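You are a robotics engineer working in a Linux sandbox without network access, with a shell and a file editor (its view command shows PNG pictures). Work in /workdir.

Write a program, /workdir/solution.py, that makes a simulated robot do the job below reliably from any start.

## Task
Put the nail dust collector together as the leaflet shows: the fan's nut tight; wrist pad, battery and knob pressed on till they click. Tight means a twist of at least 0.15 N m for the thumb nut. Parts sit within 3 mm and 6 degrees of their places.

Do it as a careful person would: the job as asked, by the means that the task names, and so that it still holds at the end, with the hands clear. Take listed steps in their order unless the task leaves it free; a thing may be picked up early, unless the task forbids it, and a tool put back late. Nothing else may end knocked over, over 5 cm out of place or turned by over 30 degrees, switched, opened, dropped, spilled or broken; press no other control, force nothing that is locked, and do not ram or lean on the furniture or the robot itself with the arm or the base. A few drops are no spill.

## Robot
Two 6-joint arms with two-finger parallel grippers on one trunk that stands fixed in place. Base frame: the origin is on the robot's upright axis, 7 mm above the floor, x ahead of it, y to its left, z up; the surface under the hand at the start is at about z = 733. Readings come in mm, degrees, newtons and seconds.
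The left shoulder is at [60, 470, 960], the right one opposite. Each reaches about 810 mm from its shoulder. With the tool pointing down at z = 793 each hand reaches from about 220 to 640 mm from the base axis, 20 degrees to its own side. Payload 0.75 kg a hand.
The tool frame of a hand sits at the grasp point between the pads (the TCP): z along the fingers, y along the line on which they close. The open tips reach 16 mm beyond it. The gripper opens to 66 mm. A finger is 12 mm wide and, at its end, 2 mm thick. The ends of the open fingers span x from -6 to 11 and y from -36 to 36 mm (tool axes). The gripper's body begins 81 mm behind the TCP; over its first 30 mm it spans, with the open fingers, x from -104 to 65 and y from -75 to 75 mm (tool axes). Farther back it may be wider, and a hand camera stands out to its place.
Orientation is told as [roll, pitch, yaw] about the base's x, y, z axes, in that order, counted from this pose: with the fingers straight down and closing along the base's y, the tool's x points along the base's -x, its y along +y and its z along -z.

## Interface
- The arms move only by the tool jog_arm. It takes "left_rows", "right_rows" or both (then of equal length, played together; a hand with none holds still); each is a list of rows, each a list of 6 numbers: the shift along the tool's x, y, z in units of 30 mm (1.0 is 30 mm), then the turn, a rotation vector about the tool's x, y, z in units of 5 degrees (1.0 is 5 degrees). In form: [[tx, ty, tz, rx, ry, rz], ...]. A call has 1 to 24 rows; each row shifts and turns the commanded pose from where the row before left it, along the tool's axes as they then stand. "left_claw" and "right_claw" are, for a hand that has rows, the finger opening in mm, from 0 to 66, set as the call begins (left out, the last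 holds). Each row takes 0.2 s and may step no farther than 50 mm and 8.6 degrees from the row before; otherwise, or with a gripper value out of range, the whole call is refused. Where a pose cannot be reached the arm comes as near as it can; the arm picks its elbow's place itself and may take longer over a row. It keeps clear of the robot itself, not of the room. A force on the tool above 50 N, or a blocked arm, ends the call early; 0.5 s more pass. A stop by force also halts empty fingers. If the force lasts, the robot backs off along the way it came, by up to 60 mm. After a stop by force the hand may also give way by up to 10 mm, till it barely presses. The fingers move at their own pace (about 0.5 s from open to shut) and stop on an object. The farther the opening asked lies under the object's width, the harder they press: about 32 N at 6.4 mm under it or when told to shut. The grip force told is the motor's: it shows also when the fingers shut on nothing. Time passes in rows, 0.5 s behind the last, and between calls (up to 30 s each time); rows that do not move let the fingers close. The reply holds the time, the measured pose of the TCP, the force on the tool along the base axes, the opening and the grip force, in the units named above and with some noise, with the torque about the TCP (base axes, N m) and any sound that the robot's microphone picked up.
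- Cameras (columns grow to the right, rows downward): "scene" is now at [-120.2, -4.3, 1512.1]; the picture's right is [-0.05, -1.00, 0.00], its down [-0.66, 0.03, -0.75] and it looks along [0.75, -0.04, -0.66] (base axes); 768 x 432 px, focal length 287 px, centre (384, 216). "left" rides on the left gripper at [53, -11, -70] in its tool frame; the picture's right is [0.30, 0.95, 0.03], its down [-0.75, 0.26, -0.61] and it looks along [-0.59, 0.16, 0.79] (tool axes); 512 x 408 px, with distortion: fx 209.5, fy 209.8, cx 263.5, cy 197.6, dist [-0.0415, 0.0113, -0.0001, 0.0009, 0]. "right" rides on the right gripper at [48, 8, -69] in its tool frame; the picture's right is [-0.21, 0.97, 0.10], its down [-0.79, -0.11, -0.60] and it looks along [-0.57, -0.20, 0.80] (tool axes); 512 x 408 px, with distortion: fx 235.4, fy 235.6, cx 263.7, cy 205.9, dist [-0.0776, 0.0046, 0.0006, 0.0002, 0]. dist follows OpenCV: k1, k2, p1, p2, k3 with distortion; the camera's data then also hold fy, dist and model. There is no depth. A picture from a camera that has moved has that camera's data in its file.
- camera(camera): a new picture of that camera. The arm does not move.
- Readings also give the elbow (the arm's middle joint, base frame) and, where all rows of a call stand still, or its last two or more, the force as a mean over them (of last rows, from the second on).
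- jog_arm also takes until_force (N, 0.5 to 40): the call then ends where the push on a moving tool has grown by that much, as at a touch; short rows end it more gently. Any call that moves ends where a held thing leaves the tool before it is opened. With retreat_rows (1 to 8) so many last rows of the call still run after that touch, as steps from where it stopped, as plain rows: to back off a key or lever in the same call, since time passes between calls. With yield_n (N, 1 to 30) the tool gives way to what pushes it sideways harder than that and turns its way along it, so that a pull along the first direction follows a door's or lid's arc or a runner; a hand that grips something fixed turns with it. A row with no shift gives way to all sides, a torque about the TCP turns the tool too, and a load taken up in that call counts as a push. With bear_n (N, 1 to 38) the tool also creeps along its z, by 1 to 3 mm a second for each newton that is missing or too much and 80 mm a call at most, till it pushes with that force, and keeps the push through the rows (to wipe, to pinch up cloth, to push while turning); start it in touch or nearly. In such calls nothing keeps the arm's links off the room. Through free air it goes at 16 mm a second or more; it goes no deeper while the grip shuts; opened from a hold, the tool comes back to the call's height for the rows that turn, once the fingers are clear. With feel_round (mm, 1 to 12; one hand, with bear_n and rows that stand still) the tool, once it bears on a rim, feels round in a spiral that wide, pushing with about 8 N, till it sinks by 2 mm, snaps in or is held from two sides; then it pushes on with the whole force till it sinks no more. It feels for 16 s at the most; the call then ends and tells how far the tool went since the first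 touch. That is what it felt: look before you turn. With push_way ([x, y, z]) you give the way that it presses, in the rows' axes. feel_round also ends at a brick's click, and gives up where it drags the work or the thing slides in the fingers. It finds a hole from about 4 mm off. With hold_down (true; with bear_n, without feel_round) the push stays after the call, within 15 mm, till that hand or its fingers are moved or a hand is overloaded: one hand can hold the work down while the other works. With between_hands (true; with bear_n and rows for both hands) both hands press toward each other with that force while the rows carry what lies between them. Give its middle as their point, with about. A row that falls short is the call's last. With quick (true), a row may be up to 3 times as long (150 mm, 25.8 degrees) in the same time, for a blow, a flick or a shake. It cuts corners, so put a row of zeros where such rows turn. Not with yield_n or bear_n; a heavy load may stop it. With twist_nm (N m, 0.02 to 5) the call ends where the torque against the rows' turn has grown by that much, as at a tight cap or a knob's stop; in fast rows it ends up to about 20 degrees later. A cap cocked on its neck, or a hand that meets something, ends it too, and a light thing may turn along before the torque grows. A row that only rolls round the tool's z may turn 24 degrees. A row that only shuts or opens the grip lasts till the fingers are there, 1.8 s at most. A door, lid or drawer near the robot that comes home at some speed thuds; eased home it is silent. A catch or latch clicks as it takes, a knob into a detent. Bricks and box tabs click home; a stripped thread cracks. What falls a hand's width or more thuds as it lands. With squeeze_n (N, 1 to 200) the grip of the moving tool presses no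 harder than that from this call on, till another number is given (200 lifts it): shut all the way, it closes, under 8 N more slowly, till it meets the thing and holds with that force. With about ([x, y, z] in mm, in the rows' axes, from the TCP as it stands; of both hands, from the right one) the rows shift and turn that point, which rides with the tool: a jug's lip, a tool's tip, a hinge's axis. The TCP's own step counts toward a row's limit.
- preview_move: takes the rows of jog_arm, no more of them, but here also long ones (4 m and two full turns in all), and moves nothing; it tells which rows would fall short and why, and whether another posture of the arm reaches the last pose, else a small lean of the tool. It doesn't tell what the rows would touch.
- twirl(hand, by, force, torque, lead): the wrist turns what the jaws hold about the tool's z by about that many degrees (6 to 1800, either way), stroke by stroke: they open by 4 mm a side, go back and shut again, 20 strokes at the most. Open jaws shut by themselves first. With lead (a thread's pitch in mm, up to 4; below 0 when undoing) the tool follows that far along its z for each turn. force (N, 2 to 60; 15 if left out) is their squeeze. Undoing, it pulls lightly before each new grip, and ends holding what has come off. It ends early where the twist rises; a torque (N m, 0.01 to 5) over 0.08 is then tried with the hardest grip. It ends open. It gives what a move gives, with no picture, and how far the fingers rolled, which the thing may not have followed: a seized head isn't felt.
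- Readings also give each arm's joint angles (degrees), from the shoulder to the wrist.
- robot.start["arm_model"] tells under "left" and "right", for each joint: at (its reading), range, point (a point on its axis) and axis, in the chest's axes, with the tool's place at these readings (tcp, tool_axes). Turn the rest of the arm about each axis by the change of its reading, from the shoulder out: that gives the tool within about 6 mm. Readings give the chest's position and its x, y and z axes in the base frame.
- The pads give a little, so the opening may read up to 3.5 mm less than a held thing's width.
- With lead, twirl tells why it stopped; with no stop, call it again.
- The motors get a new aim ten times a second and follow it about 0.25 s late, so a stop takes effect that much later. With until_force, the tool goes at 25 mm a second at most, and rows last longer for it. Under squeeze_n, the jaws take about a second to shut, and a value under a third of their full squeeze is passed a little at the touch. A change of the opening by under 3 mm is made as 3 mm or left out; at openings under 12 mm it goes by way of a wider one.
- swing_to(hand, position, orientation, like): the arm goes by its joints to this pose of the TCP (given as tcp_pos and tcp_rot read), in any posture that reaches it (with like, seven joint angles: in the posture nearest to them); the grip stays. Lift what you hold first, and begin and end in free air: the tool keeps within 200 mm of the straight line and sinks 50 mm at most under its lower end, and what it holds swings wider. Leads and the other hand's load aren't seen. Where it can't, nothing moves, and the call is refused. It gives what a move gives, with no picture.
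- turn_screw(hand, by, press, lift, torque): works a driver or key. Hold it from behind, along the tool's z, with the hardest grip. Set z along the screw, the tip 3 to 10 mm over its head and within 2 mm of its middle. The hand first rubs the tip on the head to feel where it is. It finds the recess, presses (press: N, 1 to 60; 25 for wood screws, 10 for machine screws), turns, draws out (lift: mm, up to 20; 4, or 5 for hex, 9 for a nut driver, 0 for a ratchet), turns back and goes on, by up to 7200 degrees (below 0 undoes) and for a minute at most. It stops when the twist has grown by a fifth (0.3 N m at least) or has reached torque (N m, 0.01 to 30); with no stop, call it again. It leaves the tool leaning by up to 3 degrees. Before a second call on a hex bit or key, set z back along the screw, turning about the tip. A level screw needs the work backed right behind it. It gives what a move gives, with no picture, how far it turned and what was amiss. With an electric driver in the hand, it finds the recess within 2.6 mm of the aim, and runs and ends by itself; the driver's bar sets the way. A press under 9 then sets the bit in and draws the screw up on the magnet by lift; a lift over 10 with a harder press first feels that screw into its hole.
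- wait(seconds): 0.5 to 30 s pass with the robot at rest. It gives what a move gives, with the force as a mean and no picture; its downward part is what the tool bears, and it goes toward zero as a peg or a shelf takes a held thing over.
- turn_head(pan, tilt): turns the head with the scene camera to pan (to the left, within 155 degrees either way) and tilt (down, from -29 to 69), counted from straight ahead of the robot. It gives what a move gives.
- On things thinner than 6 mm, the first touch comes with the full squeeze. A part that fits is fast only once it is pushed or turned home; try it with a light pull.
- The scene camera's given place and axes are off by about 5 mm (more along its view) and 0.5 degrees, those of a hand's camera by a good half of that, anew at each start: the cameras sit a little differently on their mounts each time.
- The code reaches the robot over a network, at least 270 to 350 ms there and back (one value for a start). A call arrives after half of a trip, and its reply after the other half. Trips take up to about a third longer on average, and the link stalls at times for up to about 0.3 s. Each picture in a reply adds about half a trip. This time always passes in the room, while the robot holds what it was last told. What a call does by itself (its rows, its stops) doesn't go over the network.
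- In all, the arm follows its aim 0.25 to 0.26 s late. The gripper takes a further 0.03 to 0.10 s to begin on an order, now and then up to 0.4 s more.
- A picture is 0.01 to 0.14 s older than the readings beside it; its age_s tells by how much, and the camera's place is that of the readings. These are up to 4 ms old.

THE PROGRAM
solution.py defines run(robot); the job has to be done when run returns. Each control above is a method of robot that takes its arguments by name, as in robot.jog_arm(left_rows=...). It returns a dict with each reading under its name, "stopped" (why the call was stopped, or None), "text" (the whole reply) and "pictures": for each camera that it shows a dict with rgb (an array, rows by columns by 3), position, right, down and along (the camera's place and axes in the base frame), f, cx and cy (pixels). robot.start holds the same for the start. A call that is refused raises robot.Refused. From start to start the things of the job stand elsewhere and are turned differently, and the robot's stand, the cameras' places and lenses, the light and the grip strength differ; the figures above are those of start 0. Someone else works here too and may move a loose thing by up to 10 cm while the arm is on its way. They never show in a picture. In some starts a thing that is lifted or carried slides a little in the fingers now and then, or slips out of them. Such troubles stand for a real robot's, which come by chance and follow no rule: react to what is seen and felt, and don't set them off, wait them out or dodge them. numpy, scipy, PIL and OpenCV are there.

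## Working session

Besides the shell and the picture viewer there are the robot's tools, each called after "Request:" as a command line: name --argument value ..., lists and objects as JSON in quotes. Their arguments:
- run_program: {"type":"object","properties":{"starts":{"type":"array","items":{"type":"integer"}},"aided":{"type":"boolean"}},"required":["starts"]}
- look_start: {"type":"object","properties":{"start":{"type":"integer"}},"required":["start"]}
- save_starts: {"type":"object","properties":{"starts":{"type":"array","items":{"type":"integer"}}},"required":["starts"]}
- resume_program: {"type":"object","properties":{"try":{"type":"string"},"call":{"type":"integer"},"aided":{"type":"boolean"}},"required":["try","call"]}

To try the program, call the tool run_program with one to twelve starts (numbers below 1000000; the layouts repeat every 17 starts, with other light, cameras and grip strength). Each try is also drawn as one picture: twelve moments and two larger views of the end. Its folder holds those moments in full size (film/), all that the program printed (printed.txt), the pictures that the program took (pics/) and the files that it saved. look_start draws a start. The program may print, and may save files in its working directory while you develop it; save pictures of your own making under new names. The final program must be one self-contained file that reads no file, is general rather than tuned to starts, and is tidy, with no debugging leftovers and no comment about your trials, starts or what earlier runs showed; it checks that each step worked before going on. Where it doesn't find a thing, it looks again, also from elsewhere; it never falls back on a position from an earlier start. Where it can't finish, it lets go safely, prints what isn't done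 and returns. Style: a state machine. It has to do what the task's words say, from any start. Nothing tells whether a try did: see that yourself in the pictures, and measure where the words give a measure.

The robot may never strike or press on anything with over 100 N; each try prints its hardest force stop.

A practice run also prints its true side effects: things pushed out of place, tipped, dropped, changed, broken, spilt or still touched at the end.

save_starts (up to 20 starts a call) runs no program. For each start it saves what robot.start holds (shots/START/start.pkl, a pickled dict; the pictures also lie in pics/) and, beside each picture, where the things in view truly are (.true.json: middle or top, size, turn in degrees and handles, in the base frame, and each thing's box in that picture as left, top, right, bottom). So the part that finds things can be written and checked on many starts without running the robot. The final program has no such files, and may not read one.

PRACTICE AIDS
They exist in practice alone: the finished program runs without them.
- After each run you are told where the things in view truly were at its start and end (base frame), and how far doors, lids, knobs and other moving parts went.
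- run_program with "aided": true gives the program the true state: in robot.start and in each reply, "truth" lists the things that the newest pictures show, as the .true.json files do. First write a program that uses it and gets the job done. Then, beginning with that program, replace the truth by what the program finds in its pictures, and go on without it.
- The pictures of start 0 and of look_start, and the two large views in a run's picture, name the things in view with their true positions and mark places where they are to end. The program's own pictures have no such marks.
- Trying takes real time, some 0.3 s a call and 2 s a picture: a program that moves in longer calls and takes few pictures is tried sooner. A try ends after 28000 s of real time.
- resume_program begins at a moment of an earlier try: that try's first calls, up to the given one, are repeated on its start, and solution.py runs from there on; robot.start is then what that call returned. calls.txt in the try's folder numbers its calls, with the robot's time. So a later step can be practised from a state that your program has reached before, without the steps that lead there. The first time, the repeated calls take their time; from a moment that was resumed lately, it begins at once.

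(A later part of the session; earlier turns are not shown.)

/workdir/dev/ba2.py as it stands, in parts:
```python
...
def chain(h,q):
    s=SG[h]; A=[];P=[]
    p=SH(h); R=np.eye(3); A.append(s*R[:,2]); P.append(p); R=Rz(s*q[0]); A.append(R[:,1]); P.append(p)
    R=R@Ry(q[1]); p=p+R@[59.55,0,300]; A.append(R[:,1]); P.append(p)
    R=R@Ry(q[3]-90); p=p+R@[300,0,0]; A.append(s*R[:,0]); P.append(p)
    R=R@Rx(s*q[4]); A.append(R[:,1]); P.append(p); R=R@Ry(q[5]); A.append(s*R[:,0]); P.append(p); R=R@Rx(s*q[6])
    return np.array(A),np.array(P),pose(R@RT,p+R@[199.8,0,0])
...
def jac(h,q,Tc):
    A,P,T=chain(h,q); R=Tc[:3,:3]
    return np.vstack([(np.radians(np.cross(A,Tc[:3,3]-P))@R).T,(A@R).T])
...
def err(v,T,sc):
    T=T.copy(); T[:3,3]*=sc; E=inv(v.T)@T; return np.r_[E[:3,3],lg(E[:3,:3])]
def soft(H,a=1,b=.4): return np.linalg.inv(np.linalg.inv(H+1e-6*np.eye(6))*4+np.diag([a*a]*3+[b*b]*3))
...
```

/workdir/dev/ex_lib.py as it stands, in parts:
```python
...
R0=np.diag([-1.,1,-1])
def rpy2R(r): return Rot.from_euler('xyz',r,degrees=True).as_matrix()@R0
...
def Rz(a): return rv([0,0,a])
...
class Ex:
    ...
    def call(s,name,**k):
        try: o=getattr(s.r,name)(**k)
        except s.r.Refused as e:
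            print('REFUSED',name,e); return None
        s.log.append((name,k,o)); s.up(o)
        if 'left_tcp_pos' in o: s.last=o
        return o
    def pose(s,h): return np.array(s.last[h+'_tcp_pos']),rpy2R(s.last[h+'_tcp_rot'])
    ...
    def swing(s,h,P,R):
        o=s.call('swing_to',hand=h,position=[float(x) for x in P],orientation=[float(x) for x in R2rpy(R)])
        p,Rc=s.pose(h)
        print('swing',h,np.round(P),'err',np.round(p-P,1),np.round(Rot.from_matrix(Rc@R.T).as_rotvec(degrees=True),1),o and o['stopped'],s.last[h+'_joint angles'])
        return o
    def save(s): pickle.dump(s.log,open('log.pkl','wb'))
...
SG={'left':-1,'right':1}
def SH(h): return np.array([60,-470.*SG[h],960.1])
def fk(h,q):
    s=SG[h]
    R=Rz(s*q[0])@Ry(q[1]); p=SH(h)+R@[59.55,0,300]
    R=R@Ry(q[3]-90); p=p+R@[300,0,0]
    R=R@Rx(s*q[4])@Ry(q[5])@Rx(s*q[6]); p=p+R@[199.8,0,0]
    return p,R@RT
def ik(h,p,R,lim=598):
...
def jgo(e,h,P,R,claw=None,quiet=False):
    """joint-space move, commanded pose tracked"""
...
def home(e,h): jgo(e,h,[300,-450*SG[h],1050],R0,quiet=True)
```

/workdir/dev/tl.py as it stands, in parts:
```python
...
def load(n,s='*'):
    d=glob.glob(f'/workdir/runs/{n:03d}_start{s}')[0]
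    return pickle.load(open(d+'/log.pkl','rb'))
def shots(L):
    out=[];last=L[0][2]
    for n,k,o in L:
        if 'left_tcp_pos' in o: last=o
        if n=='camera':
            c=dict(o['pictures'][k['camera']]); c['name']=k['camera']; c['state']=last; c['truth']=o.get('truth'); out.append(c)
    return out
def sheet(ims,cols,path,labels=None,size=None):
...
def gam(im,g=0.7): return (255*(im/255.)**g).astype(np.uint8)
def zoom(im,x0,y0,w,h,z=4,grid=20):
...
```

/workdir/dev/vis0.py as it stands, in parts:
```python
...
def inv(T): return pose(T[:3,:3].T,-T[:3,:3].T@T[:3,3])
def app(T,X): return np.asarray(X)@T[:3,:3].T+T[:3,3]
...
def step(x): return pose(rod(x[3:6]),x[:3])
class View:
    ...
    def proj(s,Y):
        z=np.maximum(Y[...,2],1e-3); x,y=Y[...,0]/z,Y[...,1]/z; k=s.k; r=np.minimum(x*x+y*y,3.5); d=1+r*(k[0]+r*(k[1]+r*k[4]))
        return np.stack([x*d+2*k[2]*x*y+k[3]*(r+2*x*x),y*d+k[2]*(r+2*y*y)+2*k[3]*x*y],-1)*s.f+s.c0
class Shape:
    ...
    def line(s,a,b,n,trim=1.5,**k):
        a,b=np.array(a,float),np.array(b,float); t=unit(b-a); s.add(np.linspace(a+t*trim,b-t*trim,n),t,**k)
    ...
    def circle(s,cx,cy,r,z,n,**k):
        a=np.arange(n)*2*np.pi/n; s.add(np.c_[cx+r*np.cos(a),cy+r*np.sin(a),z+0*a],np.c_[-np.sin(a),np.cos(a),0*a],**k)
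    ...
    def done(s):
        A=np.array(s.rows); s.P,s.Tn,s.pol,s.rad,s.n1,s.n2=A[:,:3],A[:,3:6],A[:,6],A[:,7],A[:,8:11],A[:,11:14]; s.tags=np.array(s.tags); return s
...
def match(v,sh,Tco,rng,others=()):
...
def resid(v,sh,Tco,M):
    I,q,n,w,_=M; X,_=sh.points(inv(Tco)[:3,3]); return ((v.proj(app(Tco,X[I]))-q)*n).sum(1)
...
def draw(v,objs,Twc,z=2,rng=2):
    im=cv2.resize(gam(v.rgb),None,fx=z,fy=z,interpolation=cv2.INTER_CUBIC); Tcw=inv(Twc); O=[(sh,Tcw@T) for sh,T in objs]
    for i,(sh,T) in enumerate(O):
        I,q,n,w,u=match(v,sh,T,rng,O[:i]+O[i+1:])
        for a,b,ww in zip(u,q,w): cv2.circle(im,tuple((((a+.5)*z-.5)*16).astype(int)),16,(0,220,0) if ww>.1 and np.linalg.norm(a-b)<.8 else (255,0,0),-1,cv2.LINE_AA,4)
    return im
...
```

```bash
cd /workdir/dev; cat > an6.py <<'EOF'
from ba2 import *
sets,geo=pickle.load(open('ba4.pkl','rb'))
data={}
for run,st in ((3,7),(4,3),(4,10),(4,13)):
    L=load(run,st); dirs=[]; cur={h:np.zeros(6) for h in SG}; pq={}
    for n,k,o in L:
        if 'time' in o:
            for h in SG:
                q=np.delete(o[h+'_joint angles'],2)
                if h in pq: d=q-pq[h]; cur[h]=np.where(np.abs(d)>.25,np.sign(d),cur[h])
                pq[h]=q
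        if n=='camera': dirs.append(cur.get(k['camera']))
    for S in sets:
        if S['st']==st:
            for i,T in S['cams'].items():
                v=S['views'][i]; s=v.c; h=s['name']; q=np.array(s['state'][h+'_joint angles'])
                if np.sqrt(np.linalg.inv(S['H'][i])[0,0])<.8:
                    data.setdefault((st,h),[]).append(dict(q=np.delete(q,2),J=jac(h,q,v.T),g=grav(h,q),e=err(v,T,S['sc']),H=S['H'][i],d=dirs[i],T=v.T,Tt=chain(h,q)[2]))
pickle.dump(data,open('kin.pkl','wb'))
EOF
python3 an6.py; cat > an7.py <<'EOF'
from ba2 import *
data=pickle.load(open('kin.pkl','rb'))
def world(d):
    R=d['T'][:3,:3]; return np.vstack([R.T,np.zeros((3,3))])
blocks=dict(off=(lambda d:d['J'],[1,1.5,1.5,2.5,3,3]),cam=(lambda d:np.eye(6),[3,3,4,.3,.3,.3]),
 grav=(lambda d:(d['J']*d['g'])[:,1:],[.3,.5,1,1,3]),back=(lambda d:d['J']*d['d'],[.3]*6),
 gsign=(lambda d:(d['J']*np.tanh(d['g']/.03))[:,3:],[.5]*3),
 sin=(lambda d:np.hstack([d['J']*np.sin(np.radians(d['q'])),d['J']*np.cos(np.radians(d['q']))]),[.5]*12),
 sin2=(lambda d:np.hstack([d['J']*np.sin(2*np.radians(d['q'])),d['J']*np.cos(2*np.radians(d['q']))]),[.3]*12),
 gain=(lambda d:d['J']*d['q'],[.005]*6),world=(world,[2]*3))
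def run(names,show=False):
    ev=0;R=[]
    for k,D in data.items():
        sig=np.concatenate([blocks[n][1] for n in names]); A=[np.hstack([blocks[n][0](d) for n in names]) for d in D]; W=[soft(d['H']*4,.25,.08) for d in D]
        H=np.diag(1/sig**2)+sum(a.T@w@a for a,w in zip(A,W)); x=np.linalg.solve(H,sum(a.T@w@d['e'] for a,w,d in zip(A,W,D)))
        r=[d['e']-a@x for a,d in zip(A,D)]; ev+=sum(e@w@e for e,w in zip(r,W))+(x**2/sig**2).sum()+np.linalg.slogdet(H*sig**2)[1]
        R+=[np.r_[e[:3]+np.cross(np.radians(e[3:]),[0,-60,150]),e[3:]] for e in r]
        if show: print(k,len(D),x)
    print(names,round(ev),np.std(R,0),len(R))
run(['off','cam'])
for b in list(blocks)[2:]: run(['off','cam',b])
for b in list(blocks)[3:]: run(['off','cam','grav',b])
run(['off','cam','grav'],True)
EOF
python3 an7.py
```

```text
['off', 'cam'] 6842 [1.13 1.1  0.81 0.37 0.31 0.22] 151
['off', 'cam', 'grav'] 4044 [0.76 0.71 0.58 0.3  0.27 0.2 ] 151
['off', 'cam', 'back'] 6226 [1.01 1.03 0.73 0.37 0.3  0.23] 151
['off', 'cam', 'gsign'] 6089 [0.99 0.97 0.75 0.43 0.32 0.24] 151
['off', 'cam', 'sin'] 2890 [0.41 0.4  0.44 0.29 0.27 0.19] 151
['off', 'cam', 'sin2'] 2906 [0.42 0.41 0.42 0.29 0.27 0.2 ] 151
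['off', 'cam', 'gain'] 2983 [0.44 0.44 0.49 0.29 0.27 0.2 ] 151
['off', 'cam', 'world'] 1852 [0.33 0.3  0.43 0.21 0.15 0.12] 151
['off', 'cam', 'grav', 'back'] 4033 [0.69 0.67 0.56 0.31 0.27 0.21] 151
['off', 'cam', 'grav', 'gsign'] 4018 [0.74 0.68 0.57 0.31 0.28 0.2 ] 151
['off', 'cam', 'grav', 'sin'] 2859 [0.41 0.38 0.43 0.29 0.26 0.19] 151
['off', 'cam', 'grav', 'sin2'] 2864 [0.43 0.39 0.41 0.29 0.26 0.19] 151
['off', 'cam', 'grav', 'gain'] 2908 [0.44 0.42 0.46 0.29 0.27 0.19] 151
['off', 'cam', 'grav', 'world'] 1702 [0.26 0.29 0.38 0.2  0.14 0.11] 151
(7, 'right') 7 [-0.51 -0.58 -0.08  1.89 -1.5  -0.21 -0.07  1.83  2.54  0.43 -0.23 -0.19 -0.02  0.46  0.8   0.45  0.83]
(3, 'left') 21 [ 0.33 -1.75  1.48 -0.9  -0.66  0.78 -0.26 -0.42 -2.3   0.17  0.13  0.06  0.25 -0.36 -0.25 -0.57 -1.56]
(3, 'right') 30 [ 0.79 -1.58  1.75 -1.02 -3.18  1.9  -0.11 -2.31 -3.28 -0.06  0.12 -0.03  0.12  0.04  0.38 -1.13  1.05]
(10, 'left') 21 [ 0.03 -0.91 -2.22  1.49 -3.5   0.59  0.6  -2.62  1.15  0.03  0.26  0.15 -0.11  1.79  0.64 -2.43 -0.01]
(10, 'right') 31 [ 0.32 -1.1   0.29 -0.22 -2.02 -4.06 -1.84 -3.98  4.79 -0.01  0.08  0.06  0.03  0.44  0.63 -1.54 -1.38]
(13, 'left') 22 [ 1.62  0.05  2.32 -4.41 -0.06  2.28  0.01  2.36  1.61 -0.04 -0.03 -0.07  0.09 -1.09 -0.45  0.05  0.96]
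(13, 'right') 19 [ 0.32 -1.4   0.91  0.78 -3.13  2.92  1.02  0.27 -7.95  0.27  0.22  0.21  0.02  0.47  0.49 -2.29  1.16]
['off', 'cam', 'grav'] 4044 [0.76 0.71 0.58 0.3  0.27 0.2 ] 151
```

```bash
cd /workdir/dev; sed -i '/^run(/d;/^for b in/d' an7.py; cat > an8.py <<'EOF'
from an7 import *
def wrot(d):
    R=d['T'][:3,:3]; A=np.eye(3); return np.vstack([(np.radians(np.cross(A,d['T'][:3,3]-[450,0,760]))@R).T,(A@R).T])
blocks['world']=(world,[8]*3); blocks['wrot']=(wrot,[.5]*3)
blocks['scale']=(lambda d:world(d)@(d['T'][:3,3]-[450,0,760])[:,None]/100,[.5])
B=['off','cam','world']
run(B)
for b in blocks:
    if b not in B: run(B+[b])
B+=['grav']
for b in blocks:
    if b not in B: run(B+[b])
run(B,True)
EOF
python3 an8.py
```

```text
['off', 'cam', 'world'] 1805 [0.33 0.3  0.43 0.21 0.15 0.12] 151
['off', 'cam', 'world', 'grav'] 1688 [0.27 0.29 0.38 0.2  0.14 0.11] 151
['off', 'cam', 'world', 'back'] 1986 [0.33 0.3  0.4  0.21 0.15 0.12] 151
['off', 'cam', 'world', 'gsign'] 1827 [0.32 0.29 0.42 0.2  0.15 0.11] 151
['off', 'cam', 'world', 'sin'] 1735 [0.26 0.27 0.36 0.19 0.13 0.09] 151
['off', 'cam', 'world', 'sin2'] 1735 [0.26 0.27 0.36 0.19 0.12 0.09] 151
['off', 'cam', 'world', 'gain'] 1688 [0.26 0.29 0.38 0.2  0.13 0.1 ] 151
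['off', 'cam', 'world', 'wrot'] 1356 [0.2  0.21 0.31 0.16 0.11 0.08] 151
['off', 'cam', 'world', 'scale'] 1745 [0.29 0.31 0.43 0.2  0.14 0.12] 151
['off', 'cam', 'world', 'grav', 'back'] 1876 [0.27 0.28 0.36 0.2  0.13 0.11] 151
['off', 'cam', 'world', 'grav', 'gsign'] 1738 [0.26 0.29 0.38 0.19 0.13 0.1 ] 151
['off', 'cam', 'world', 'grav', 'sin'] 1750 [0.27 0.26 0.34 0.19 0.12 0.09] 151
['off', 'cam', 'world', 'grav', 'sin2'] 1756 [0.26 0.26 0.34 0.18 0.12 0.09] 151
['off', 'cam', 'world', 'grav', 'gain'] 1719 [0.27 0.28 0.36 0.19 0.13 0.1 ] 151
['off', 'cam', 'world', 'grav', 'wrot'] 1413 [0.19 0.21 0.3  0.16 0.11 0.08] 151
['off', 'cam', 'world', 'grav', 'scale'] 1697 [0.25 0.29 0.38 0.19 0.13 0.11] 151
(7, 'right') 7 [-0.43 -1.07  0.08  1.91 -0.98 -0.15 -0.29  3.26 -0.01  0.29 -0.18 -0.14 -1.27 -1.16 -5.93  0.05  0.19 -0.11  0.03  0.09]
(3, 'left') 21 [-0.05 -0.71 -0.35 -0.87 -0.53  0.41 -0.38  0.3  -3.19  0.15  0.12  0.06 -3.45 -2.49 -0.23  0.15  0.1  -0.76 -0.32 -0.27]
(3, 'right') 30 [ 0.37 -0.31  0.74 -1.06 -2.93  1.45  0.23 -2.51 -3.05  0.01  0.05  0.03 -6.46  0.2   1.43  0.05 -0.07 -0.35 -0.01 -0.6 ]
(10, 'left') 21 [-0.43  0.07 -0.05  1.71 -2.7   0.03 -0.39 -3.51  2.58  0.07  0.14  0.09 -8.78  1.73  2.62 -0.    0.02  0.23 -0.6   0.52]
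(10, 'right') 31 [-0.22  0.04 -0.49 -0.17 -1.74 -4.59 -1.65 -3.03  3.41  0.02  0.08  0.03 -6.92  1.78 -0.34  0.01  0.14 -0.28 -0.06 -1.3 ]
(13, 'left') 22 [ 1.34  0.28  0.02 -4.39 -0.34  2.02 -0.1   0.8   3.43 -0.09 -0.02 -0.02 -0.65 -3.12  2.62 -0.   -0.02 -0.04  0.2   1.16]
(13, 'right') 19 [-0.24 -0.15  0.02  0.92 -2.94  2.29  1.22 -0.5  -7.1   0.22  0.23  0.19 -8.49 -1.12  2.2  -0.01  0.16 -0.1  -0.43 -0.38]
['off', 'cam', 'world', 'grav'] 1688 [0.27 0.29 0.38 0.2  0.14 0.11] 151
```

```bash
cd /workdir/dev; sed -i '/^B=/,$d' an8.py; python3 -c "
from an8 import *
blocks['off']=(lambda d:d['J'][:,1:],[.7,.7,2.5,3,3])
def wrot(d):
    R=d['T'][:3,:3]; A=np.eye(3); return np.vstack([(np.radians(np.cross(A,d['T'][:3,3]-d['sh']))@R).T,(A@R).T])
for k,D in data.items():
    for d in D: d['sh']=SH(k[1])
blocks['wrot']=(wrot,[.5]*3)
run(['off','cam','world','wrot','scale'],True)
B=['off','cam','world','wrot','scale']
blocks['grav']=(lambda d:(d['J']*d['g'])[:,1:],[.05,.1,.3,.5,.3])
blocks['back']=(blocks['back'][0],[.03]*6); blocks['gsign']=(blocks['gsign'][0],[.1]*3); blocks['gain']=(blocks['gain'][0],[.002]*6)
for b in ('grav','back','gsign','gain'): run(B+[b])
"
cat > ex5.py <<'EOF'
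def extra(o):
    return [l for l in o['text'].split('\n') if not l.startswith(('left_','right_','chest','head','time')) and 'allow' not in l]
def play(e,h,Q,**k):
    path=[e.cmd[h]]+[fk(h,q) for q in Q]
    rows=[list(a[1].T@(b[0]-a[0])/30)+list(Rot.from_matrix(a[1].T@b[1]).as_rotvec(degrees=True)/5) for a,b in zip(path,path[1:])]
    o=e.call('jog_arm',**{h+'_rows':np.array(rows).tolist()},**k); e.cmd[h]=path[-1]; o['qc']=Q[-1]; o['h']=h
    return o
def run(robot):
    e=Ex(robot); np.set_printoptions(precision=2,suppress=True,linewidth=150); rs=np.random.RandomState(0)
    for h in SG: e.swing(h,np.array([300,-450*SG[h],1050.]),R0)
    e.cmd={h:(np.array([300,-450*SG[h],1050.]),R0) for h in SG}
    h='left'
    P=np.array([330,20,800.]); R=Rz(-40)@R0
    jgo(e,h,P,R,claw=0); q0=ik(h,P,R)
    D=np.array([.8,-3.5,0,-1.2,1.2,3.5,1.2])
    for name,prof in (('fast',[1,1,0]),('ramp',[1,1,.66,.33,0]),('ease',[1,1,.5,.25,.1,0]),('slow',[1,1,.8,.6,.5,.4,.3,.2,.1,0])):
        E=[]
        for i in range(10):
            q=q0+rs.uniform(-.4,.4,7)*[1,1,0,1,1,1,1]
            o=play(e,h,[q+D*a for a in prof]+[q]); E.append(np.r_[np.delete(ik(h,*e.pose(h))-q,2),e.pose(h)[0]-fk(h,q)[0]])
        print(name,np.mean(E,0),np.std(E,0))
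    for name,prof in (('dither',[1,-1,.7,-.5,.35,-.25,.15,0]),):
        E=[]
        for i in range(10):
            q=q0+rs.uniform(-.4,.4,7)*[1,1,0,1,1,1,1]
            o=play(e,h,[q+np.array([.6,2.5,0,1,1,1,1])*a for a in prof]+[q]); E.append(np.r_[np.delete(ik(h,*e.pose(h))-q,2),e.pose(h)[0]-fk(h,q)[0]])
        print(name,np.mean(E,0),np.std(E,0))
    q=ik(h,np.array([330,20,746.]),R); play(e,h,[q0+(q-q0)*a for a in np.linspace(.1,1,10)]); q=ik(h,*e.pose(h))
    for d in ([0,1,0,0,0,0,0],[0,2,0,0,0,0,0],[0,3,0,0,0,0,0],[0,3,0,1,0,0,0],[0,4,0,2,0,0,0],[0,5,0,2,0,0,0],[0,4,0,1.5,0,0,0],[0,4,0,1.5,0,1,0],[0,4,0,1.5,0,-1,0],[0,4,0,1.5,1,0,0],[0,4,0,1.5,-1,0,0],[.7,4,0,1.5,0,0,0],[-.7,4,0,1.5,0,0,0]):
        o=play(e,h,[q+d]*5); qm=ik(h,*e.pose(h)); print(d,np.delete(q+d-qm,2),Rz(59)@o[h+'_wrist_force'],Rz(59)@o[h+'_moment'],o[h+'_tcp_pos'],o['stopped']); o['push']=1
    for h in SG:
        jgo(e,h,np.array([330,-20*SG[h],850.]),Rz(SG[h]*-30)@R0)
        for w in (0,10,25,45,66): o=play(e,h,[ik(h,*e.cmd[h])]*3,**{h+'_claw':w}); e.call('camera',camera=h); print(w,o[h+'_grip_width'],o[h+'_finger_force'],end='|')
        home(e,h)
    e.save()
EOF
cat ex_lib.py ex5.py > ../solution.py
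```

```text
(7, 'right') 7 [ 0.3  -0.03  1.86 -1.05 -0.08 -0.27  2.48  0.21  0.2  -0.17 -0.13 -3.54 -3.66 -2.77  0.25 -0.41 -0.39 -0.4 ]
(3, 'left') 21 [ 0.56  0.16 -0.53 -0.85  0.54 -0.26 -1.31 -1.51  0.1   0.14  0.07 -2.85 -0.86  2.91  0.25 -0.62 -0.13 -0.09]
(3, 'right') 30 [ 0.35  0.55 -0.95 -2.97  1.39  0.17 -2.56 -2.66  0.04  0.04  0.05 -6.88  0.56  1.67  0.02 -0.45  0.38  0.13]
(10, 'left') 21 [-0.27 -0.07  1.73 -2.73 -0.1  -0.33 -3.63  2.67  0.09  0.1   0.07 -9.66  1.09  2.65  0.22  0.29  0.54 -0.14]
(10, 'right') 31 [ 0.64 -0.36 -0.05 -1.76 -4.57 -1.71 -3.22  3.75  0.04  0.1   0.02 -7.87  1.08  0.48 -0.02 -0.45 -0.2  -0.14]
(13, 'left') 22 [-0.38  0.12 -4.42 -0.31  2.03 -0.15  0.72  3.35 -0.12 -0.01 -0.03 -0.1  -3.39  2.28  0.34  0.42 -1.34 -0.1 ]
(13, 'right') 19 [-0.1   0.22  0.88 -2.95  2.3   1.27 -0.81 -6.93  0.23  0.23  0.18 -9.   -2.    3.62 -0.    0.14 -0.24 -0.2 ]
['off', 'cam', 'world', 'wrot', 'scale'] 1328 [0.2  0.21 0.31 0.16 0.12 0.08] 151
['off', 'cam', 'world', 'wrot', 'scale', 'grav'] 1342 [0.18 0.2  0.3  0.16 0.11 0.08] 151
['off', 'cam', 'world', 'wrot', 'scale', 'back'] 1378 [0.2  0.21 0.29 0.16 0.11 0.08] 151
['off', 'cam', 'world', 'wrot', 'scale', 'gsign'] 1358 [0.19 0.2  0.3  0.16 0.11 0.08] 151
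['off', 'cam', 'world', 'wrot', 'scale', 'gain'] 1342 [0.19 0.21 0.3  0.15 0.1  0.06] 151
```

Request:
run_program --starts '[0]' --aided true

```text
start 0: the program crashed; ended at 98 s after 44 calls; force stops 0; side effects: none; picture: runs/006_start0/film.png
truly, at the start (base frame, mm): dust collector base middle [526.0, 29.0, 759.0], turned -168.0 degrees; black fan rotor middle [584.0, 183.0, 748.0], turned -47.0 degrees; white fan duct middle [508.0, 364.0, 777.0], turned 47.0 degrees; teal carbon filter middle [477.0, -335.0, 746.0], turned 8.0 degrees; yellow pleated filter middle [435.0, -205.0, 746.0], turned 104.0 degrees; metal grille middle [615.0, -144.0, 746.0], turned 116.0 degrees; thumb nut middle [403.0, 164.0, 739.0], turned -66.0 degrees; pink wrist pad middle [627.0, -289.0, 756.0], turned -76.0 degrees; blue battery pack middle [389.0, 451.0, 750.0], turned -170.0 degrees; black speed knob middle [690.0, -240.0, 741.0], turned -60.0 degrees; duct board middle [499.0, 330.0, 740.0], turned -103.0 degrees
truly, at the end (base frame, mm): dust collector base middle [526.0, 29.0, 759.0], turned -168.0 degrees; black fan rotor middle [584.0, 183.0, 748.0], turned -47.0 degrees; white fan duct middle [508.0, 364.0, 777.0], turned 47.0 degrees; teal carbon filter middle [477.0, -335.0, 746.0], turned 8.0 degrees; yellow pleated filter middle [435.0, -205.0, 746.0], turned 104.0 degrees; metal grille middle [615.0, -144.0, 746.0], turned 116.0 degrees; thumb nut middle [403.0, 164.0, 739.0], turned -66.0 degrees; pink wrist pad middle [627.0, -289.0, 756.0], turned -76.0 degrees; blue battery pack middle [389.0, 451.0, 750.0], turned -170.0 degrees; black speed knob middle [690.0, -240.0, 741.0], turned -60.0 degrees; filter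 board middle [514.0, -249.0, 742.0], turned -76.0 degrees; duct board middle [499.0, 330.0, 740.0], turned -103.0 degrees
swing left [ 300.  450. 1050.] err [ 1.8 -1.2 -4.1] [ 0.2  1.5 -0. ] None [5.1, -20.9, 0.0, 114.0, -0.1, 88.5, 5.0]
swing right [ 300. -450. 1050.] err [ 1.4  1.4 -5. ] [-0.1  1.4  0.2] None [5.1, -21.1, 0.0, 114.2, 0.0, 88.3, 4.8]
go left [330.  20. 800.] err [-2.2  6.8 -7.5] dq [-0.2  0.3  0.   1.   0.1  0.1 -0.3] None F [-1.9, 5.0, 1.3]
fast [ 0.2   0.26  0.05  0.08  0.28  0.14 -2.8   0.66 -2.62] [0.11 0.14 0.26 0.11 0.27 0.19 0.83 0.53 0.55]
ramp [ 0.24  0.22  0.07  0.13  0.15  0.12 -3.03 -0.01 -2.33] [0.05 0.12 0.23 0.1  0.23 0.11 0.36 0.49 0.42]
ease [ 0.27  0.26  0.1   0.11  0.16  0.19 -3.41  0.17 -2.9 ] [0.05 0.16 0.24 0.11 0.18 0.13 0.45 0.71 0.94]
slow [ 0.27  0.44 -0.06  0.2   0.12  0.11 -3.35 -0.47 -3.71] [0.04 0.14 0.19 0.12 0.21 0.15 0.34 0.55 0.63]
REFUSED jog_arm row 2 steps farther than a row can; nothing moved
Traceback (most recent call last):
  File "solution.py", line 133, in run
    o=play(e,h,[q+np.array([.6,2.5,0,1,1,1,1])*a for a in prof]+[q]); E.append(np.r_[np.delete(ik(h,*e.pose(h))-q,2),e.pose(h)[0]-fk(h,q)[0]])
  File "solution.py", line 113, in play
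    o=e.call('jog_arm',**{h+'_rows':np.array(rows).tolist()},**k); e.cmd[h]=path[-1]; o['qc']=Q[-1]; o['h']=h
                                                                                      ~^^^^^^
TypeError: 'NoneType' object does not support item assignment
```

```bash
cd /workdir; head -9 runs/006_start0/printed.txt
```

```text
swing left [ 300.  450. 1050.] err [ 1.8 -1.2 -4.1] [ 0.2  1.5 -0. ] None [5.1, -20.9, 0.0, 114.0, -0.1, 88.5, 5.0]
swing right [ 300. -450. 1050.] err [ 1.4  1.4 -5. ] [-0.1  1.4  0.2] None [5.1, -21.1, 0.0, 114.2, 0.0, 88.3, 4.8]
go left [330.  20. 800.] err [-2.2  6.8 -7.5] dq [-0.2  0.3  0.   1.   0.1  0.1 -0.3] None F [-1.9, 5.0, 1.3]
fast [ 0.2   0.26  0.05  0.08  0.28  0.14 -2.8   0.66 -2.62] [0.11 0.14 0.26 0.11 0.27 0.19 0.83 0.53 0.55]
ramp [ 0.24  0.22  0.07  0.13  0.15  0.12 -3.03 -0.01 -2.33] [0.05 0.12 0.23 0.1  0.23 0.11 0.36 0.49 0.42]
ease [ 0.27  0.26  0.1   0.11  0.16  0.19 -3.41  0.17 -2.9 ] [0.05 0.16 0.24 0.11 0.18 0.13 0.45 0.71 0.94]
slow [ 0.27  0.44 -0.06  0.2   0.12  0.11 -3.35 -0.47 -3.71] [0.04 0.14 0.19 0.12 0.21 0.15 0.34 0.55 0.63]
REFUSED jog_arm row 2 steps farther than a row can; nothing moved
Traceback (most recent call last):
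```

```bash
cd /workdir/dev; python3 - <<'EOF'
s=open('ex5.py').read()
s=s.replace("(('fast',[1,1,0]),('ramp',[1,1,.66,.33,0]),('ease',[1,1,.5,.25,.1,0]),('slow',[1,1,.8,.6,.5,.4,.3,.2,.1,0]))","()")
s=s.replace("[1,-1,.7,-.5,.35,-.25,.15,0]","[1,0,-1,0,.7,-.5,.35,-.25,.15,0]")
open('ex5.py','w').write(s)
EOF
cat ex_lib.py ex5.py > ../solution.py
```

```text
(no output)
```

Request:
run_program --starts '[0]' --aided true

```text
start 0: the program ran to its end; ended at 102 s after 51 calls; force stops 1, the hardest at 56 N; side effects: none; picture: runs/007_start0/film.png
truly, at the start (base frame, mm): dust collector base middle [526.0, 29.0, 759.0], turned -168.0 degrees; black fan rotor middle [584.0, 183.0, 748.0], turned -47.0 degrees; white fan duct middle [508.0, 364.0, 777.0], turned 47.0 degrees; teal carbon filter middle [477.0, -335.0, 746.0], turned 8.0 degrees; yellow pleated filter middle [435.0, -205.0, 746.0], turned 104.0 degrees; metal grille middle [615.0, -144.0, 746.0], turned 116.0 degrees; thumb nut middle [403.0, 164.0, 739.0], turned -66.0 degrees; pink wrist pad middle [627.0, -289.0, 756.0], turned -76.0 degrees; blue battery pack middle [389.0, 451.0, 750.0], turned -170.0 degrees; black speed knob middle [690.0, -240.0, 741.0], turned -60.0 degrees; duct board middle [499.0, 330.0, 740.0], turned -103.0 degrees
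truly, at the end (base frame, mm): dust collector base middle [526.0, 29.0, 759.0], turned -168.0 degrees; black fan rotor middle [584.0, 183.0, 748.0], turned -47.0 degrees; white fan duct middle [508.0, 364.0, 777.0], turned 47.0 degrees; teal carbon filter middle [477.0, -335.0, 746.0], turned 8.0 degrees; yellow pleated filter middle [435.0, -205.0, 746.0], turned 104.0 degrees; metal grille middle [615.0, -144.0, 746.0], turned 116.0 degrees; thumb nut middle [403.0, 164.0, 739.0], turned -66.0 degrees; pink wrist pad middle [627.0, -289.0, 756.0], turned -76.0 degrees; blue battery pack middle [389.0, 451.0, 750.0], turned -170.0 degrees; black speed knob middle [690.0, -240.0, 741.0], turned -60.0 degrees; duct board middle [499.0, 330.0, 740.0], turned -103.0 degrees; filter board middle [514.0, -249.0, 742.0], turned -76.0 degrees
, 5.0]
swing right [ 300. -450. 1050.] err [ 1.4  1.4 -5. ] [-0.1  1.4  0.2] None [5.1, -21.1, 0.0, 114.2, 0.0, 88.3, 4.8]
go left [330.  20. 800.] err [-2.2  6.8 -7.5] dq [-0.2  0.3  0.   1.   0.1  0.1 -0.3] None F [-1.9, 5.0, 1.3]
dither [  0.06   1.28   0.31  -0.08   0.16  -0.14  -3.4    5.07 -13.09] [0.06 0.12 0.11 0.08 0.11 0.07 0.53 0.28 0.87]
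[0, 1, 0, 0, 0, 0, 0] [ 0.01  1.01 -0.01  0.    0.01  0.01] [-4.39  0.07 14.3 ] [-0.03 -0.09 -0.01] [330.5, 22.4, 746.4] None
[0, 2, 0, 0, 0, 0, 0] [ 0.03  1.93  0.16 -0.04 -0.19  0.05] [-2.52 -0.12 21.  ] [-0.01  0.14  0.01] [330.6, 22.3, 746.5] None
[0, 3, 0, 0, 0, 0, 0] [ 0.04  2.92  0.18 -0.04 -0.2   0.06] [-5.76 -1.44 25.6 ] [-0.05 -0.05  0.02] [330.7, 22.3, 746.5] None
[0, 3, 0, 1, 0, 0, 0] [ 0.03  3.    1.03  0.   -0.02  0.03] [ 4.17  0.53 35.9 ] [-0.    0.19  0.01] [330.7, 22.4, 746.5] None
[0, 4, 0, 2, 0, 0, 0] [ 0.09  4.    2.04 -0.15 -0.11  0.17] [ 8.66  1.8  38.6 ] [-0.04 -0.05  0.04] [330.7, 22.6, 746.6] None
[0, 5, 0, 2, 0, 0, 0] [-0.11  5.05  1.91 -0.41  0.26  0.2 ] [ 1.3  -1.72  7.1 ] [-0.06 -0.02  0.03] [328.8, 20.7, 746.5] stopped in row 3 (left hand): the force on the tool passed its limit at 56 N (the readings are from after the stop); the commanded pose is now the measured one
[0, 4, 0, 1.5, 0, 0, 0] [-0.07  4.06  1.79 -0.33 -0.25  0.2 ] [-1.8  0.5 -1.1] [-0.03 -0.15  0.01] [329.6, 20.5, 748.2] None
[0, 4, 0, 1.5, 0, 1, 0] [-0.1   4.05  1.78 -0.22  0.11  0.22] [-0.45 -0.55 -1.6 ] [-0.07 -0.08  0.03] [328.4, 22.5, 748.1] None
[0, 4, 0, 1.5, 0, -1, 0] [-0.07  4.03  1.92 -0.25 -0.84  0.26] [-1.82 -0.31 -1.3 ] [-0.04  0.12  0.  ] [330.9, 18.8, 748.5] None
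[0, 4, 0, 1.5, 1, 0, 0] [-0.09  4.07  1.79 -0.22  0.32  0.34] [ 1.85  0.17 -1.  ] [ 0.01 -0.12  0.01] [328.2, 17.3, 748.3] None
[0, 4, 0, 1.5, -1, 0, 0] [-0.01  4.09  1.77 -0.59  0.06  0.27] [-1.72 -0.72 -1.1 ] [-0.02 -0.14  0.  ] [332.5, 21.0, 748.4] None
[0.7, 4, 0, 1.5, 0, 0, 0] [ 0.38  4.02  1.91 -0.11 -0.08  0.13] [ 3.41  0.63 -1.9 ] [ 0.02  0.05 -0.02] [328.8, 18.6, 748.4] None
[-0.7, 4, 0, 1.5, 0, 0, 0] [-0.08  4.03  1.61 -0.14  0.44  0.2 ] [ 6.16  0.15 -2.3 ] [0.02 0.11 0.01] [336.1, 23.1, 747.1] None
go left [330.  20. 850.] err [ 7.9 -8.4 38.5] dq [-0.3 -4.   0.  -0.4  0.2 -0.8 -0.3] None F [-1.2, 1.4, -2.2]
0 0.0 0.1|10 10.1 0.0|25 24.8 0.1|45 45.1 0.1|66 66.1 0.0|go right [330. -20. 850.] err [-2.  -4.1 -8.4] dq [-0.3  0.8  0.   0.3  0.8  0.5 -0.7] None F [-2.7, -4.3, 0.9]
0 0.0 25.1|10 10.1 0.0|25 24.8 0.1|45 45.1 0.0|66 66.1 0.1|
```

```bash
cd /workdir/dev; sed -n 4p ../runs/007_start0/printed.txt; python3 -c "
from vis0 import *
S=shots(load(7)); ims=[]
for i in (0,2,4,5,7,9):
    s=S[i]; v=View(s); h=s['name']; Tt=pose(rpy2R(s['state'][h+'_tcp_rot']),s['state'][h+'_tcp_pos']); M=inv(v.T)@Tt; w=s['state'][h+'_grip_width']/2
    im=zoom(gam(s['rgb'],.45),100,90,330,250,2,0)
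    for e in (-1,1):
        for P in ([-6,w,16],[6,w,16],[11,w,16],[6,w+2,16],[0,w,0]):
            u=v.proj(app(M,np.array(P)*[1,e,1])); cv2.circle(im,(int((u[0]-99.5)*2),int((u[1]-89.5)*2)),2,(255,0,0),-1)
    ims.append(im)
sheet(ims,3,'a.png')
"
```

```text
dither [  0.06   1.28   0.31  -0.08   0.16  -0.14  -3.4    5.07 -13.09] [0.06 0.12 0.11 0.08 0.11 0.07 0.53 0.28 0.87]
```

View /workdir/pics/a.png

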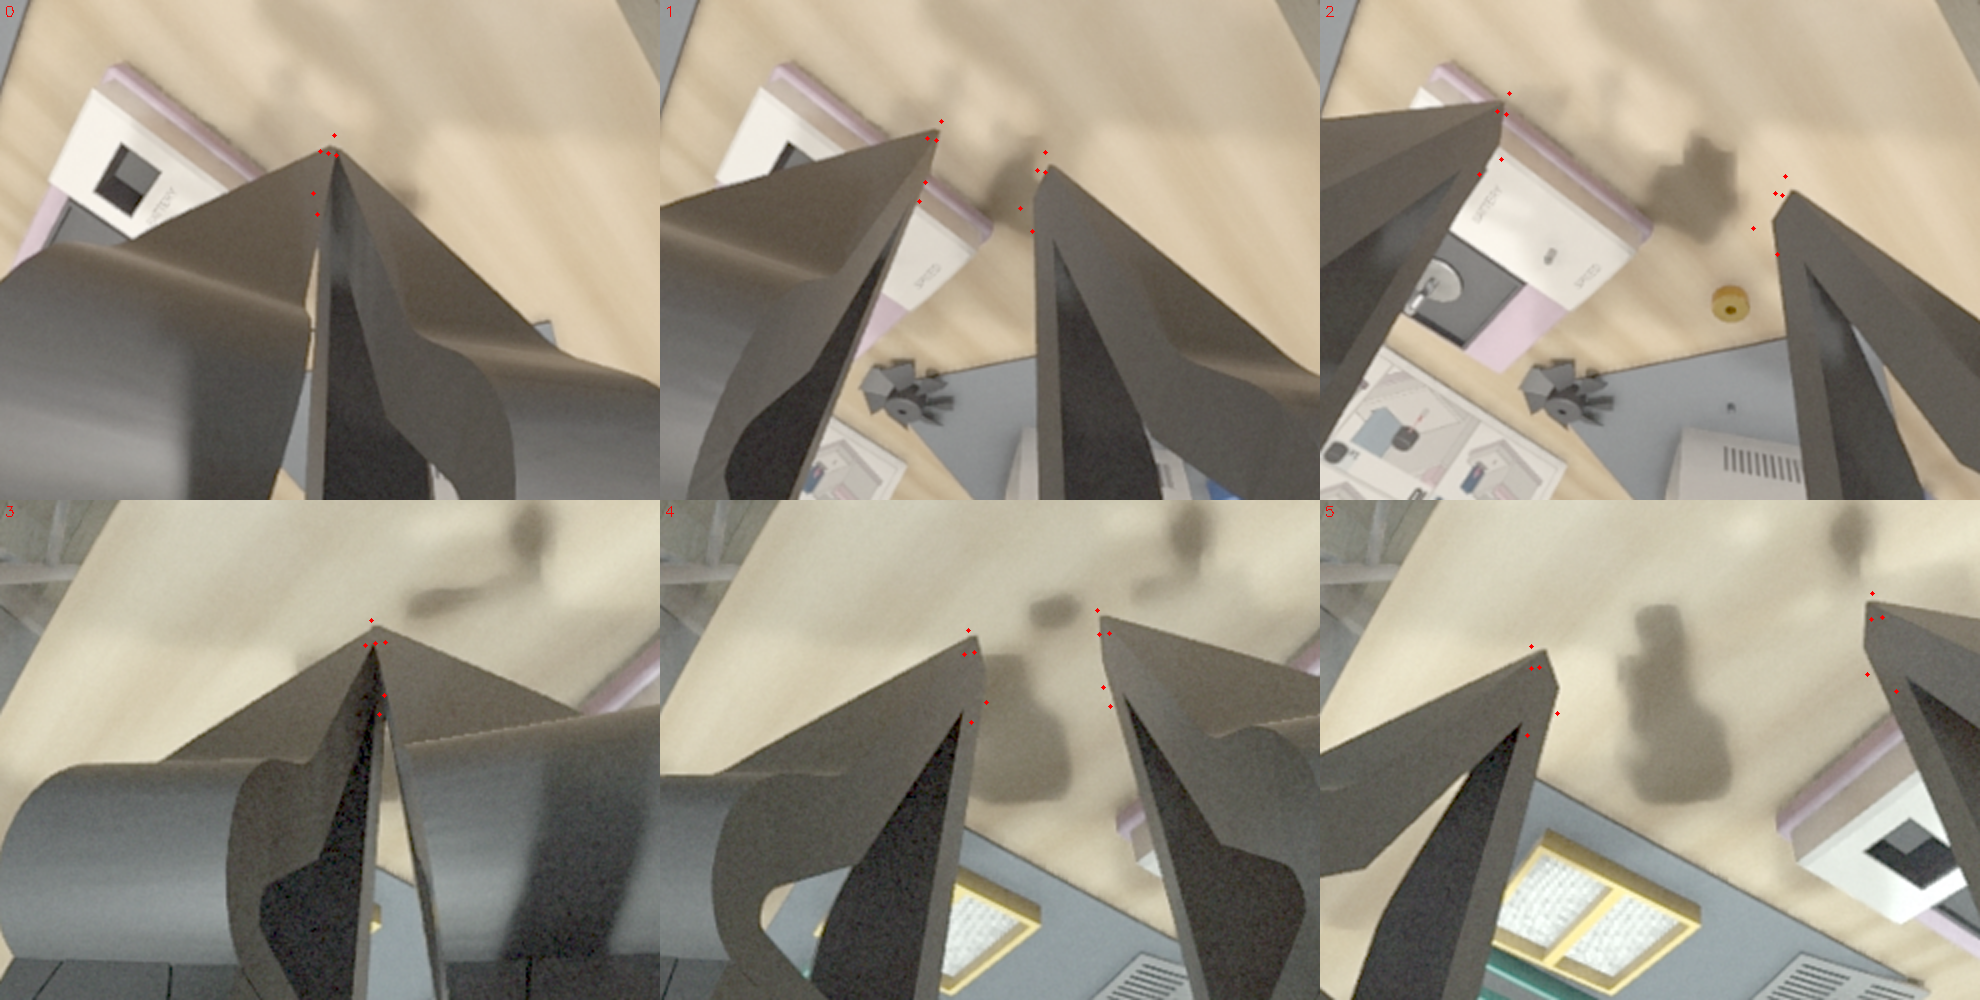

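```bash
cd /workdir
cd dev; cat > fing.py <<'EOF'
from an8 import *
from scipy.optimize import least_squares
S=shots(load(7))
obs={0:[('a',1,331,146),('r',-1,130,240),('r',1,540,328),('b',-1,308,316)],
2:[('a',-1,279,129),('f',-1,274,160),('r',-1,10,204),('b',-1,175,280),('a',1,391,165),('f',1,376,193),('r',1,605,340),('b',1,470,328),('h',1,393,240)],
4:[('a',-1,183,100),('f',-1,181,133),('a',1,473,190),('f',1,452,221),('h',1,485,264),('b',1,620,358)],
5:[('a',1,377,126),('r',-1,158,262),('r',1,583,213)],
7:[('a',-1,315,135),('f',-1,325,176),('r',-1,75,275),('h',-1,301,212),('a',1,441,116),('f',1,443,160),('h',1,466,198),('b',1,550,238)],
9:[('a',-1,225,150),('f',-1,238,188),('h',-1,202,223),('a',1,548,101),('f',1,544,145),('h',1,589,178)]}
def mount(s): h=s['name']; return inv(pose(rpy2R(s['state'][h+'_tcp_rot']),s['state'][h+'_tcp_pos']))@View(s).T
V={i:View(s) for i,s in enumerate(S)}; M={i:mount(s) for i,s in enumerate(S)}
P0=dict(a=[8,0,15],f=[0,0,15],r=[20,20,-25],b=[20,0,-25],h=[3,0,-5])
def res(x):
    P=dict(zip(P0,x[6:].reshape(-1,3))); r=[]
    for i,O in obs.items():
        h=S[i]['name']; w=S[i]['state'][h+'_grip_width']/2; T=inv(M[i]@pose(p=x[:3] if h=='left' else x[3:6]))
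        for k,e,u,v in O: r+=list(V[i].proj(app(T,(P[k]+[0,w,0])*[1,e,1]))-[u/2+99.5,v/2+89.5])
    return np.r_[r,x[:6]*.2]
o=least_squares(res,np.r_[np.zeros(6),np.ravel(list(P0.values()))],loss='soft_l1'); print(o.x[:6],dict(zip(P0,o.x[6:].reshape(-1,3))),o.fun.std())
m0=o.x[:6]; P=dict(zip(P0,o.x[6:].reshape(-1,3)))
# edge refinement with calibrated mounts
cal={(3,'left'):[-.26,-1.31,-1.51,.1,.14,.07],(3,'right'):[.17,-2.56,-2.66,.04,.04,.05],(10,'left'):[-.33,-3.63,2.67,.09,.1,.07],(10,'right'):[-1.71,-3.22,3.75,.04,.1,.02],(13,'left'):[-.15,.72,3.35,-.12,0,-.03],(13,'right'):[1.27,-.81,-6.93,.23,.23,.18]}
items=[]
for st in (3,10,13):
    SS=shots(load(4,st))
    for h in SG:
        A=[s for s in SS if s['name']==h]; Ms=np.median([mount(s) for s in A],0); print(st,h,np.std([mount(s)[:3,3] for s in A],0))
        for s in A[:14:4]: items.append(((st,h),View(s),Ms,s['state'][h+'_grip_width']/2))
for i,s in enumerate(S):
    if i%5>1: items.append(((0,s['name']),V[i],M[i],s['state'][s['name']+'_grip_width']/2))
keys=list(cal)+[(0,'left'),(0,'right')]; c0=np.array(list(cal.values())+[np.r_[m0[:3],0,0,0],np.r_[m0[3:],0,0,0]])
def shape(g,w):
    s=Shape(); a=g[0:3]; f=g[3:6]; r=np.r_[g[6:8],-20]; k=np.r_[g[8],g[4],-35]; a2=a+[0,g[9],0]
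    for e in (-1,1):
        F=lambda p:(p+[0,w,0])*[1,e,1]
        s.line(F(a2),F(r),20); s.line(F(a),F(f),6,1); s.line(F(f),F(k),25)
    return s.done()
x=np.r_[P['a'],P['f'],(P['a']+(P['r']-P['a'])*(-20-P['a'][2])/(P['r'][2]-P['a'][2]))[:2],-10,0.3,c0[:,:3].ravel()]
for rng in (12,8,5,3,2,2):
    def T(x,k,Mn): j=keys.index(k); return inv(Mn@step(np.r_[x[10+3*j:13+3*j],c0[j,3:]]))
    Ms=[match(v,shape(x,w),T(x,k,Mn),rng) for k,v,Mn,w in items]
    def res(x): return np.concatenate([resid(v,shape(x,w),T(x,k,Mn),m)*m[3] for (k,v,Mn,w),m in zip(items,Ms)]+[(x[10:28]-c0[:6,:3].ravel())*.3])
    o=least_squares(res,x,loss='cauchy',f_scale=rng*.25,max_nfev=6); x=o.x
print(x[:10],np.median(np.abs(o.fun)),(np.abs(o.fun)<.7).mean()); print(x[10:].reshape(-1,3)-c0[:,:3])
EOF
time python3 fing.py
```

```text
[-0.54 -1.5   4.56 -1.12  1.53 -4.61] {'a': array([ 9.51,  0.24, 15.56]), 'f': array([-0.08,  0.15, 16.19]), 'r': array([ 17.26,  24.66, -32.39]), 'b': array([ 16.05,   5.03, -33.65]), 'h': array([ 1.91,  2.68, -1.3 ])} 3.0130619517504247
3 left [0.18 0.19 0.18]
3 right [0.21 0.19 0.14]
10 left [0.18 0.15 0.23]
10 right [0.15 0.24 0.13]
13 left [0.2  0.3  0.24]
13 right [0.22 0.16 0.33]
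[  8.74  -1.31  13.01  -3.35   1.7   18.41  15.34  17.97 -14.46   4.84] 0.15085193526057655 0.8261858349577648
[[-0.36  1.21 -2.33]
 [-0.64  0.07 -0.32]
 [ 0.3  -0.38  1.55]
 [-0.21 -0.01 -0.3 ]
 [ 0.38  0.04  0.22]
 [-0.64  0.06  0.48]
 [-0.31  0.56  0.32]
 [ 0.27  1.17 -1.12]]
real	0m43.422s
user	0m46.301s
sys	0m0.184s
```

```bash
cd /workdir/dev; python3 - <<'EOF'
s=open('fing.py').read()
s=s.replace("a=g[0:3]; f=g[3:6]; r=np.r_[g[6:8],-20]; k=np.r_[g[8],g[4],-35]; a2=a+[0,g[9],0]","a=g[0:3]; f=np.r_[g[3],g[1],g[2]]; r=np.r_[g[6:8],-20]; k=np.r_[g[8],g[4],-35]; a2=a+[0,g[9],0]")
s=s.replace("for rng in (12,8,5,3,2,2):","x[8]=-14;x[3]=-1\nfor rng in (6,5,3,2,2):").replace("print(st,h,np.std([mount(s)[:3,3] for s in A],0))","")
s=s.replace("*.3])\n","*.3,[(x[9]-.5)*3,x[1]*3]])\n")
s+='''
ims=[draw(v,[(shape(x,w),np.eye(4))],inv(T(x,k,Mn)),2)[200:650,200:900] for k,v,Mn,w in [items[i] for i in (0,12,24,27)]]
sheet(ims,2,'a.png')
'''
open('fing.py','w').write(s)
EOF
python3 fing.py
```

```text
[-0.54 -1.5   4.56 -1.12  1.53 -4.61] {'a': array([ 9.51,  0.24, 15.56]), 'f': array([-0.08,  0.15, 16.19]), 'r': array([ 17.26,  24.66, -32.39]), 'b': array([ 16.05,   5.03, -33.65]), 'h': array([ 1.91,  2.68, -1.3 ])} 3.0130619517504247
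[   7.85    0.09   16.17   -1.73    5.27 1131.27   14.96   18.99  -20.29    2.78] 0.11419273074490369 0.9743506493506493
[[-0.16  0.72 -0.83]
 [-0.34  0.04 -0.42]
 [ 0.07 -0.43  1.41]
 [ 0.02 -0.1   0.09]
 [ 0.1   0.01  0.18]
 [-0.43  0.13  0.09]
 [-0.49  0.43  0.33]
 [ 0.27  0.95 -0.34]]
```

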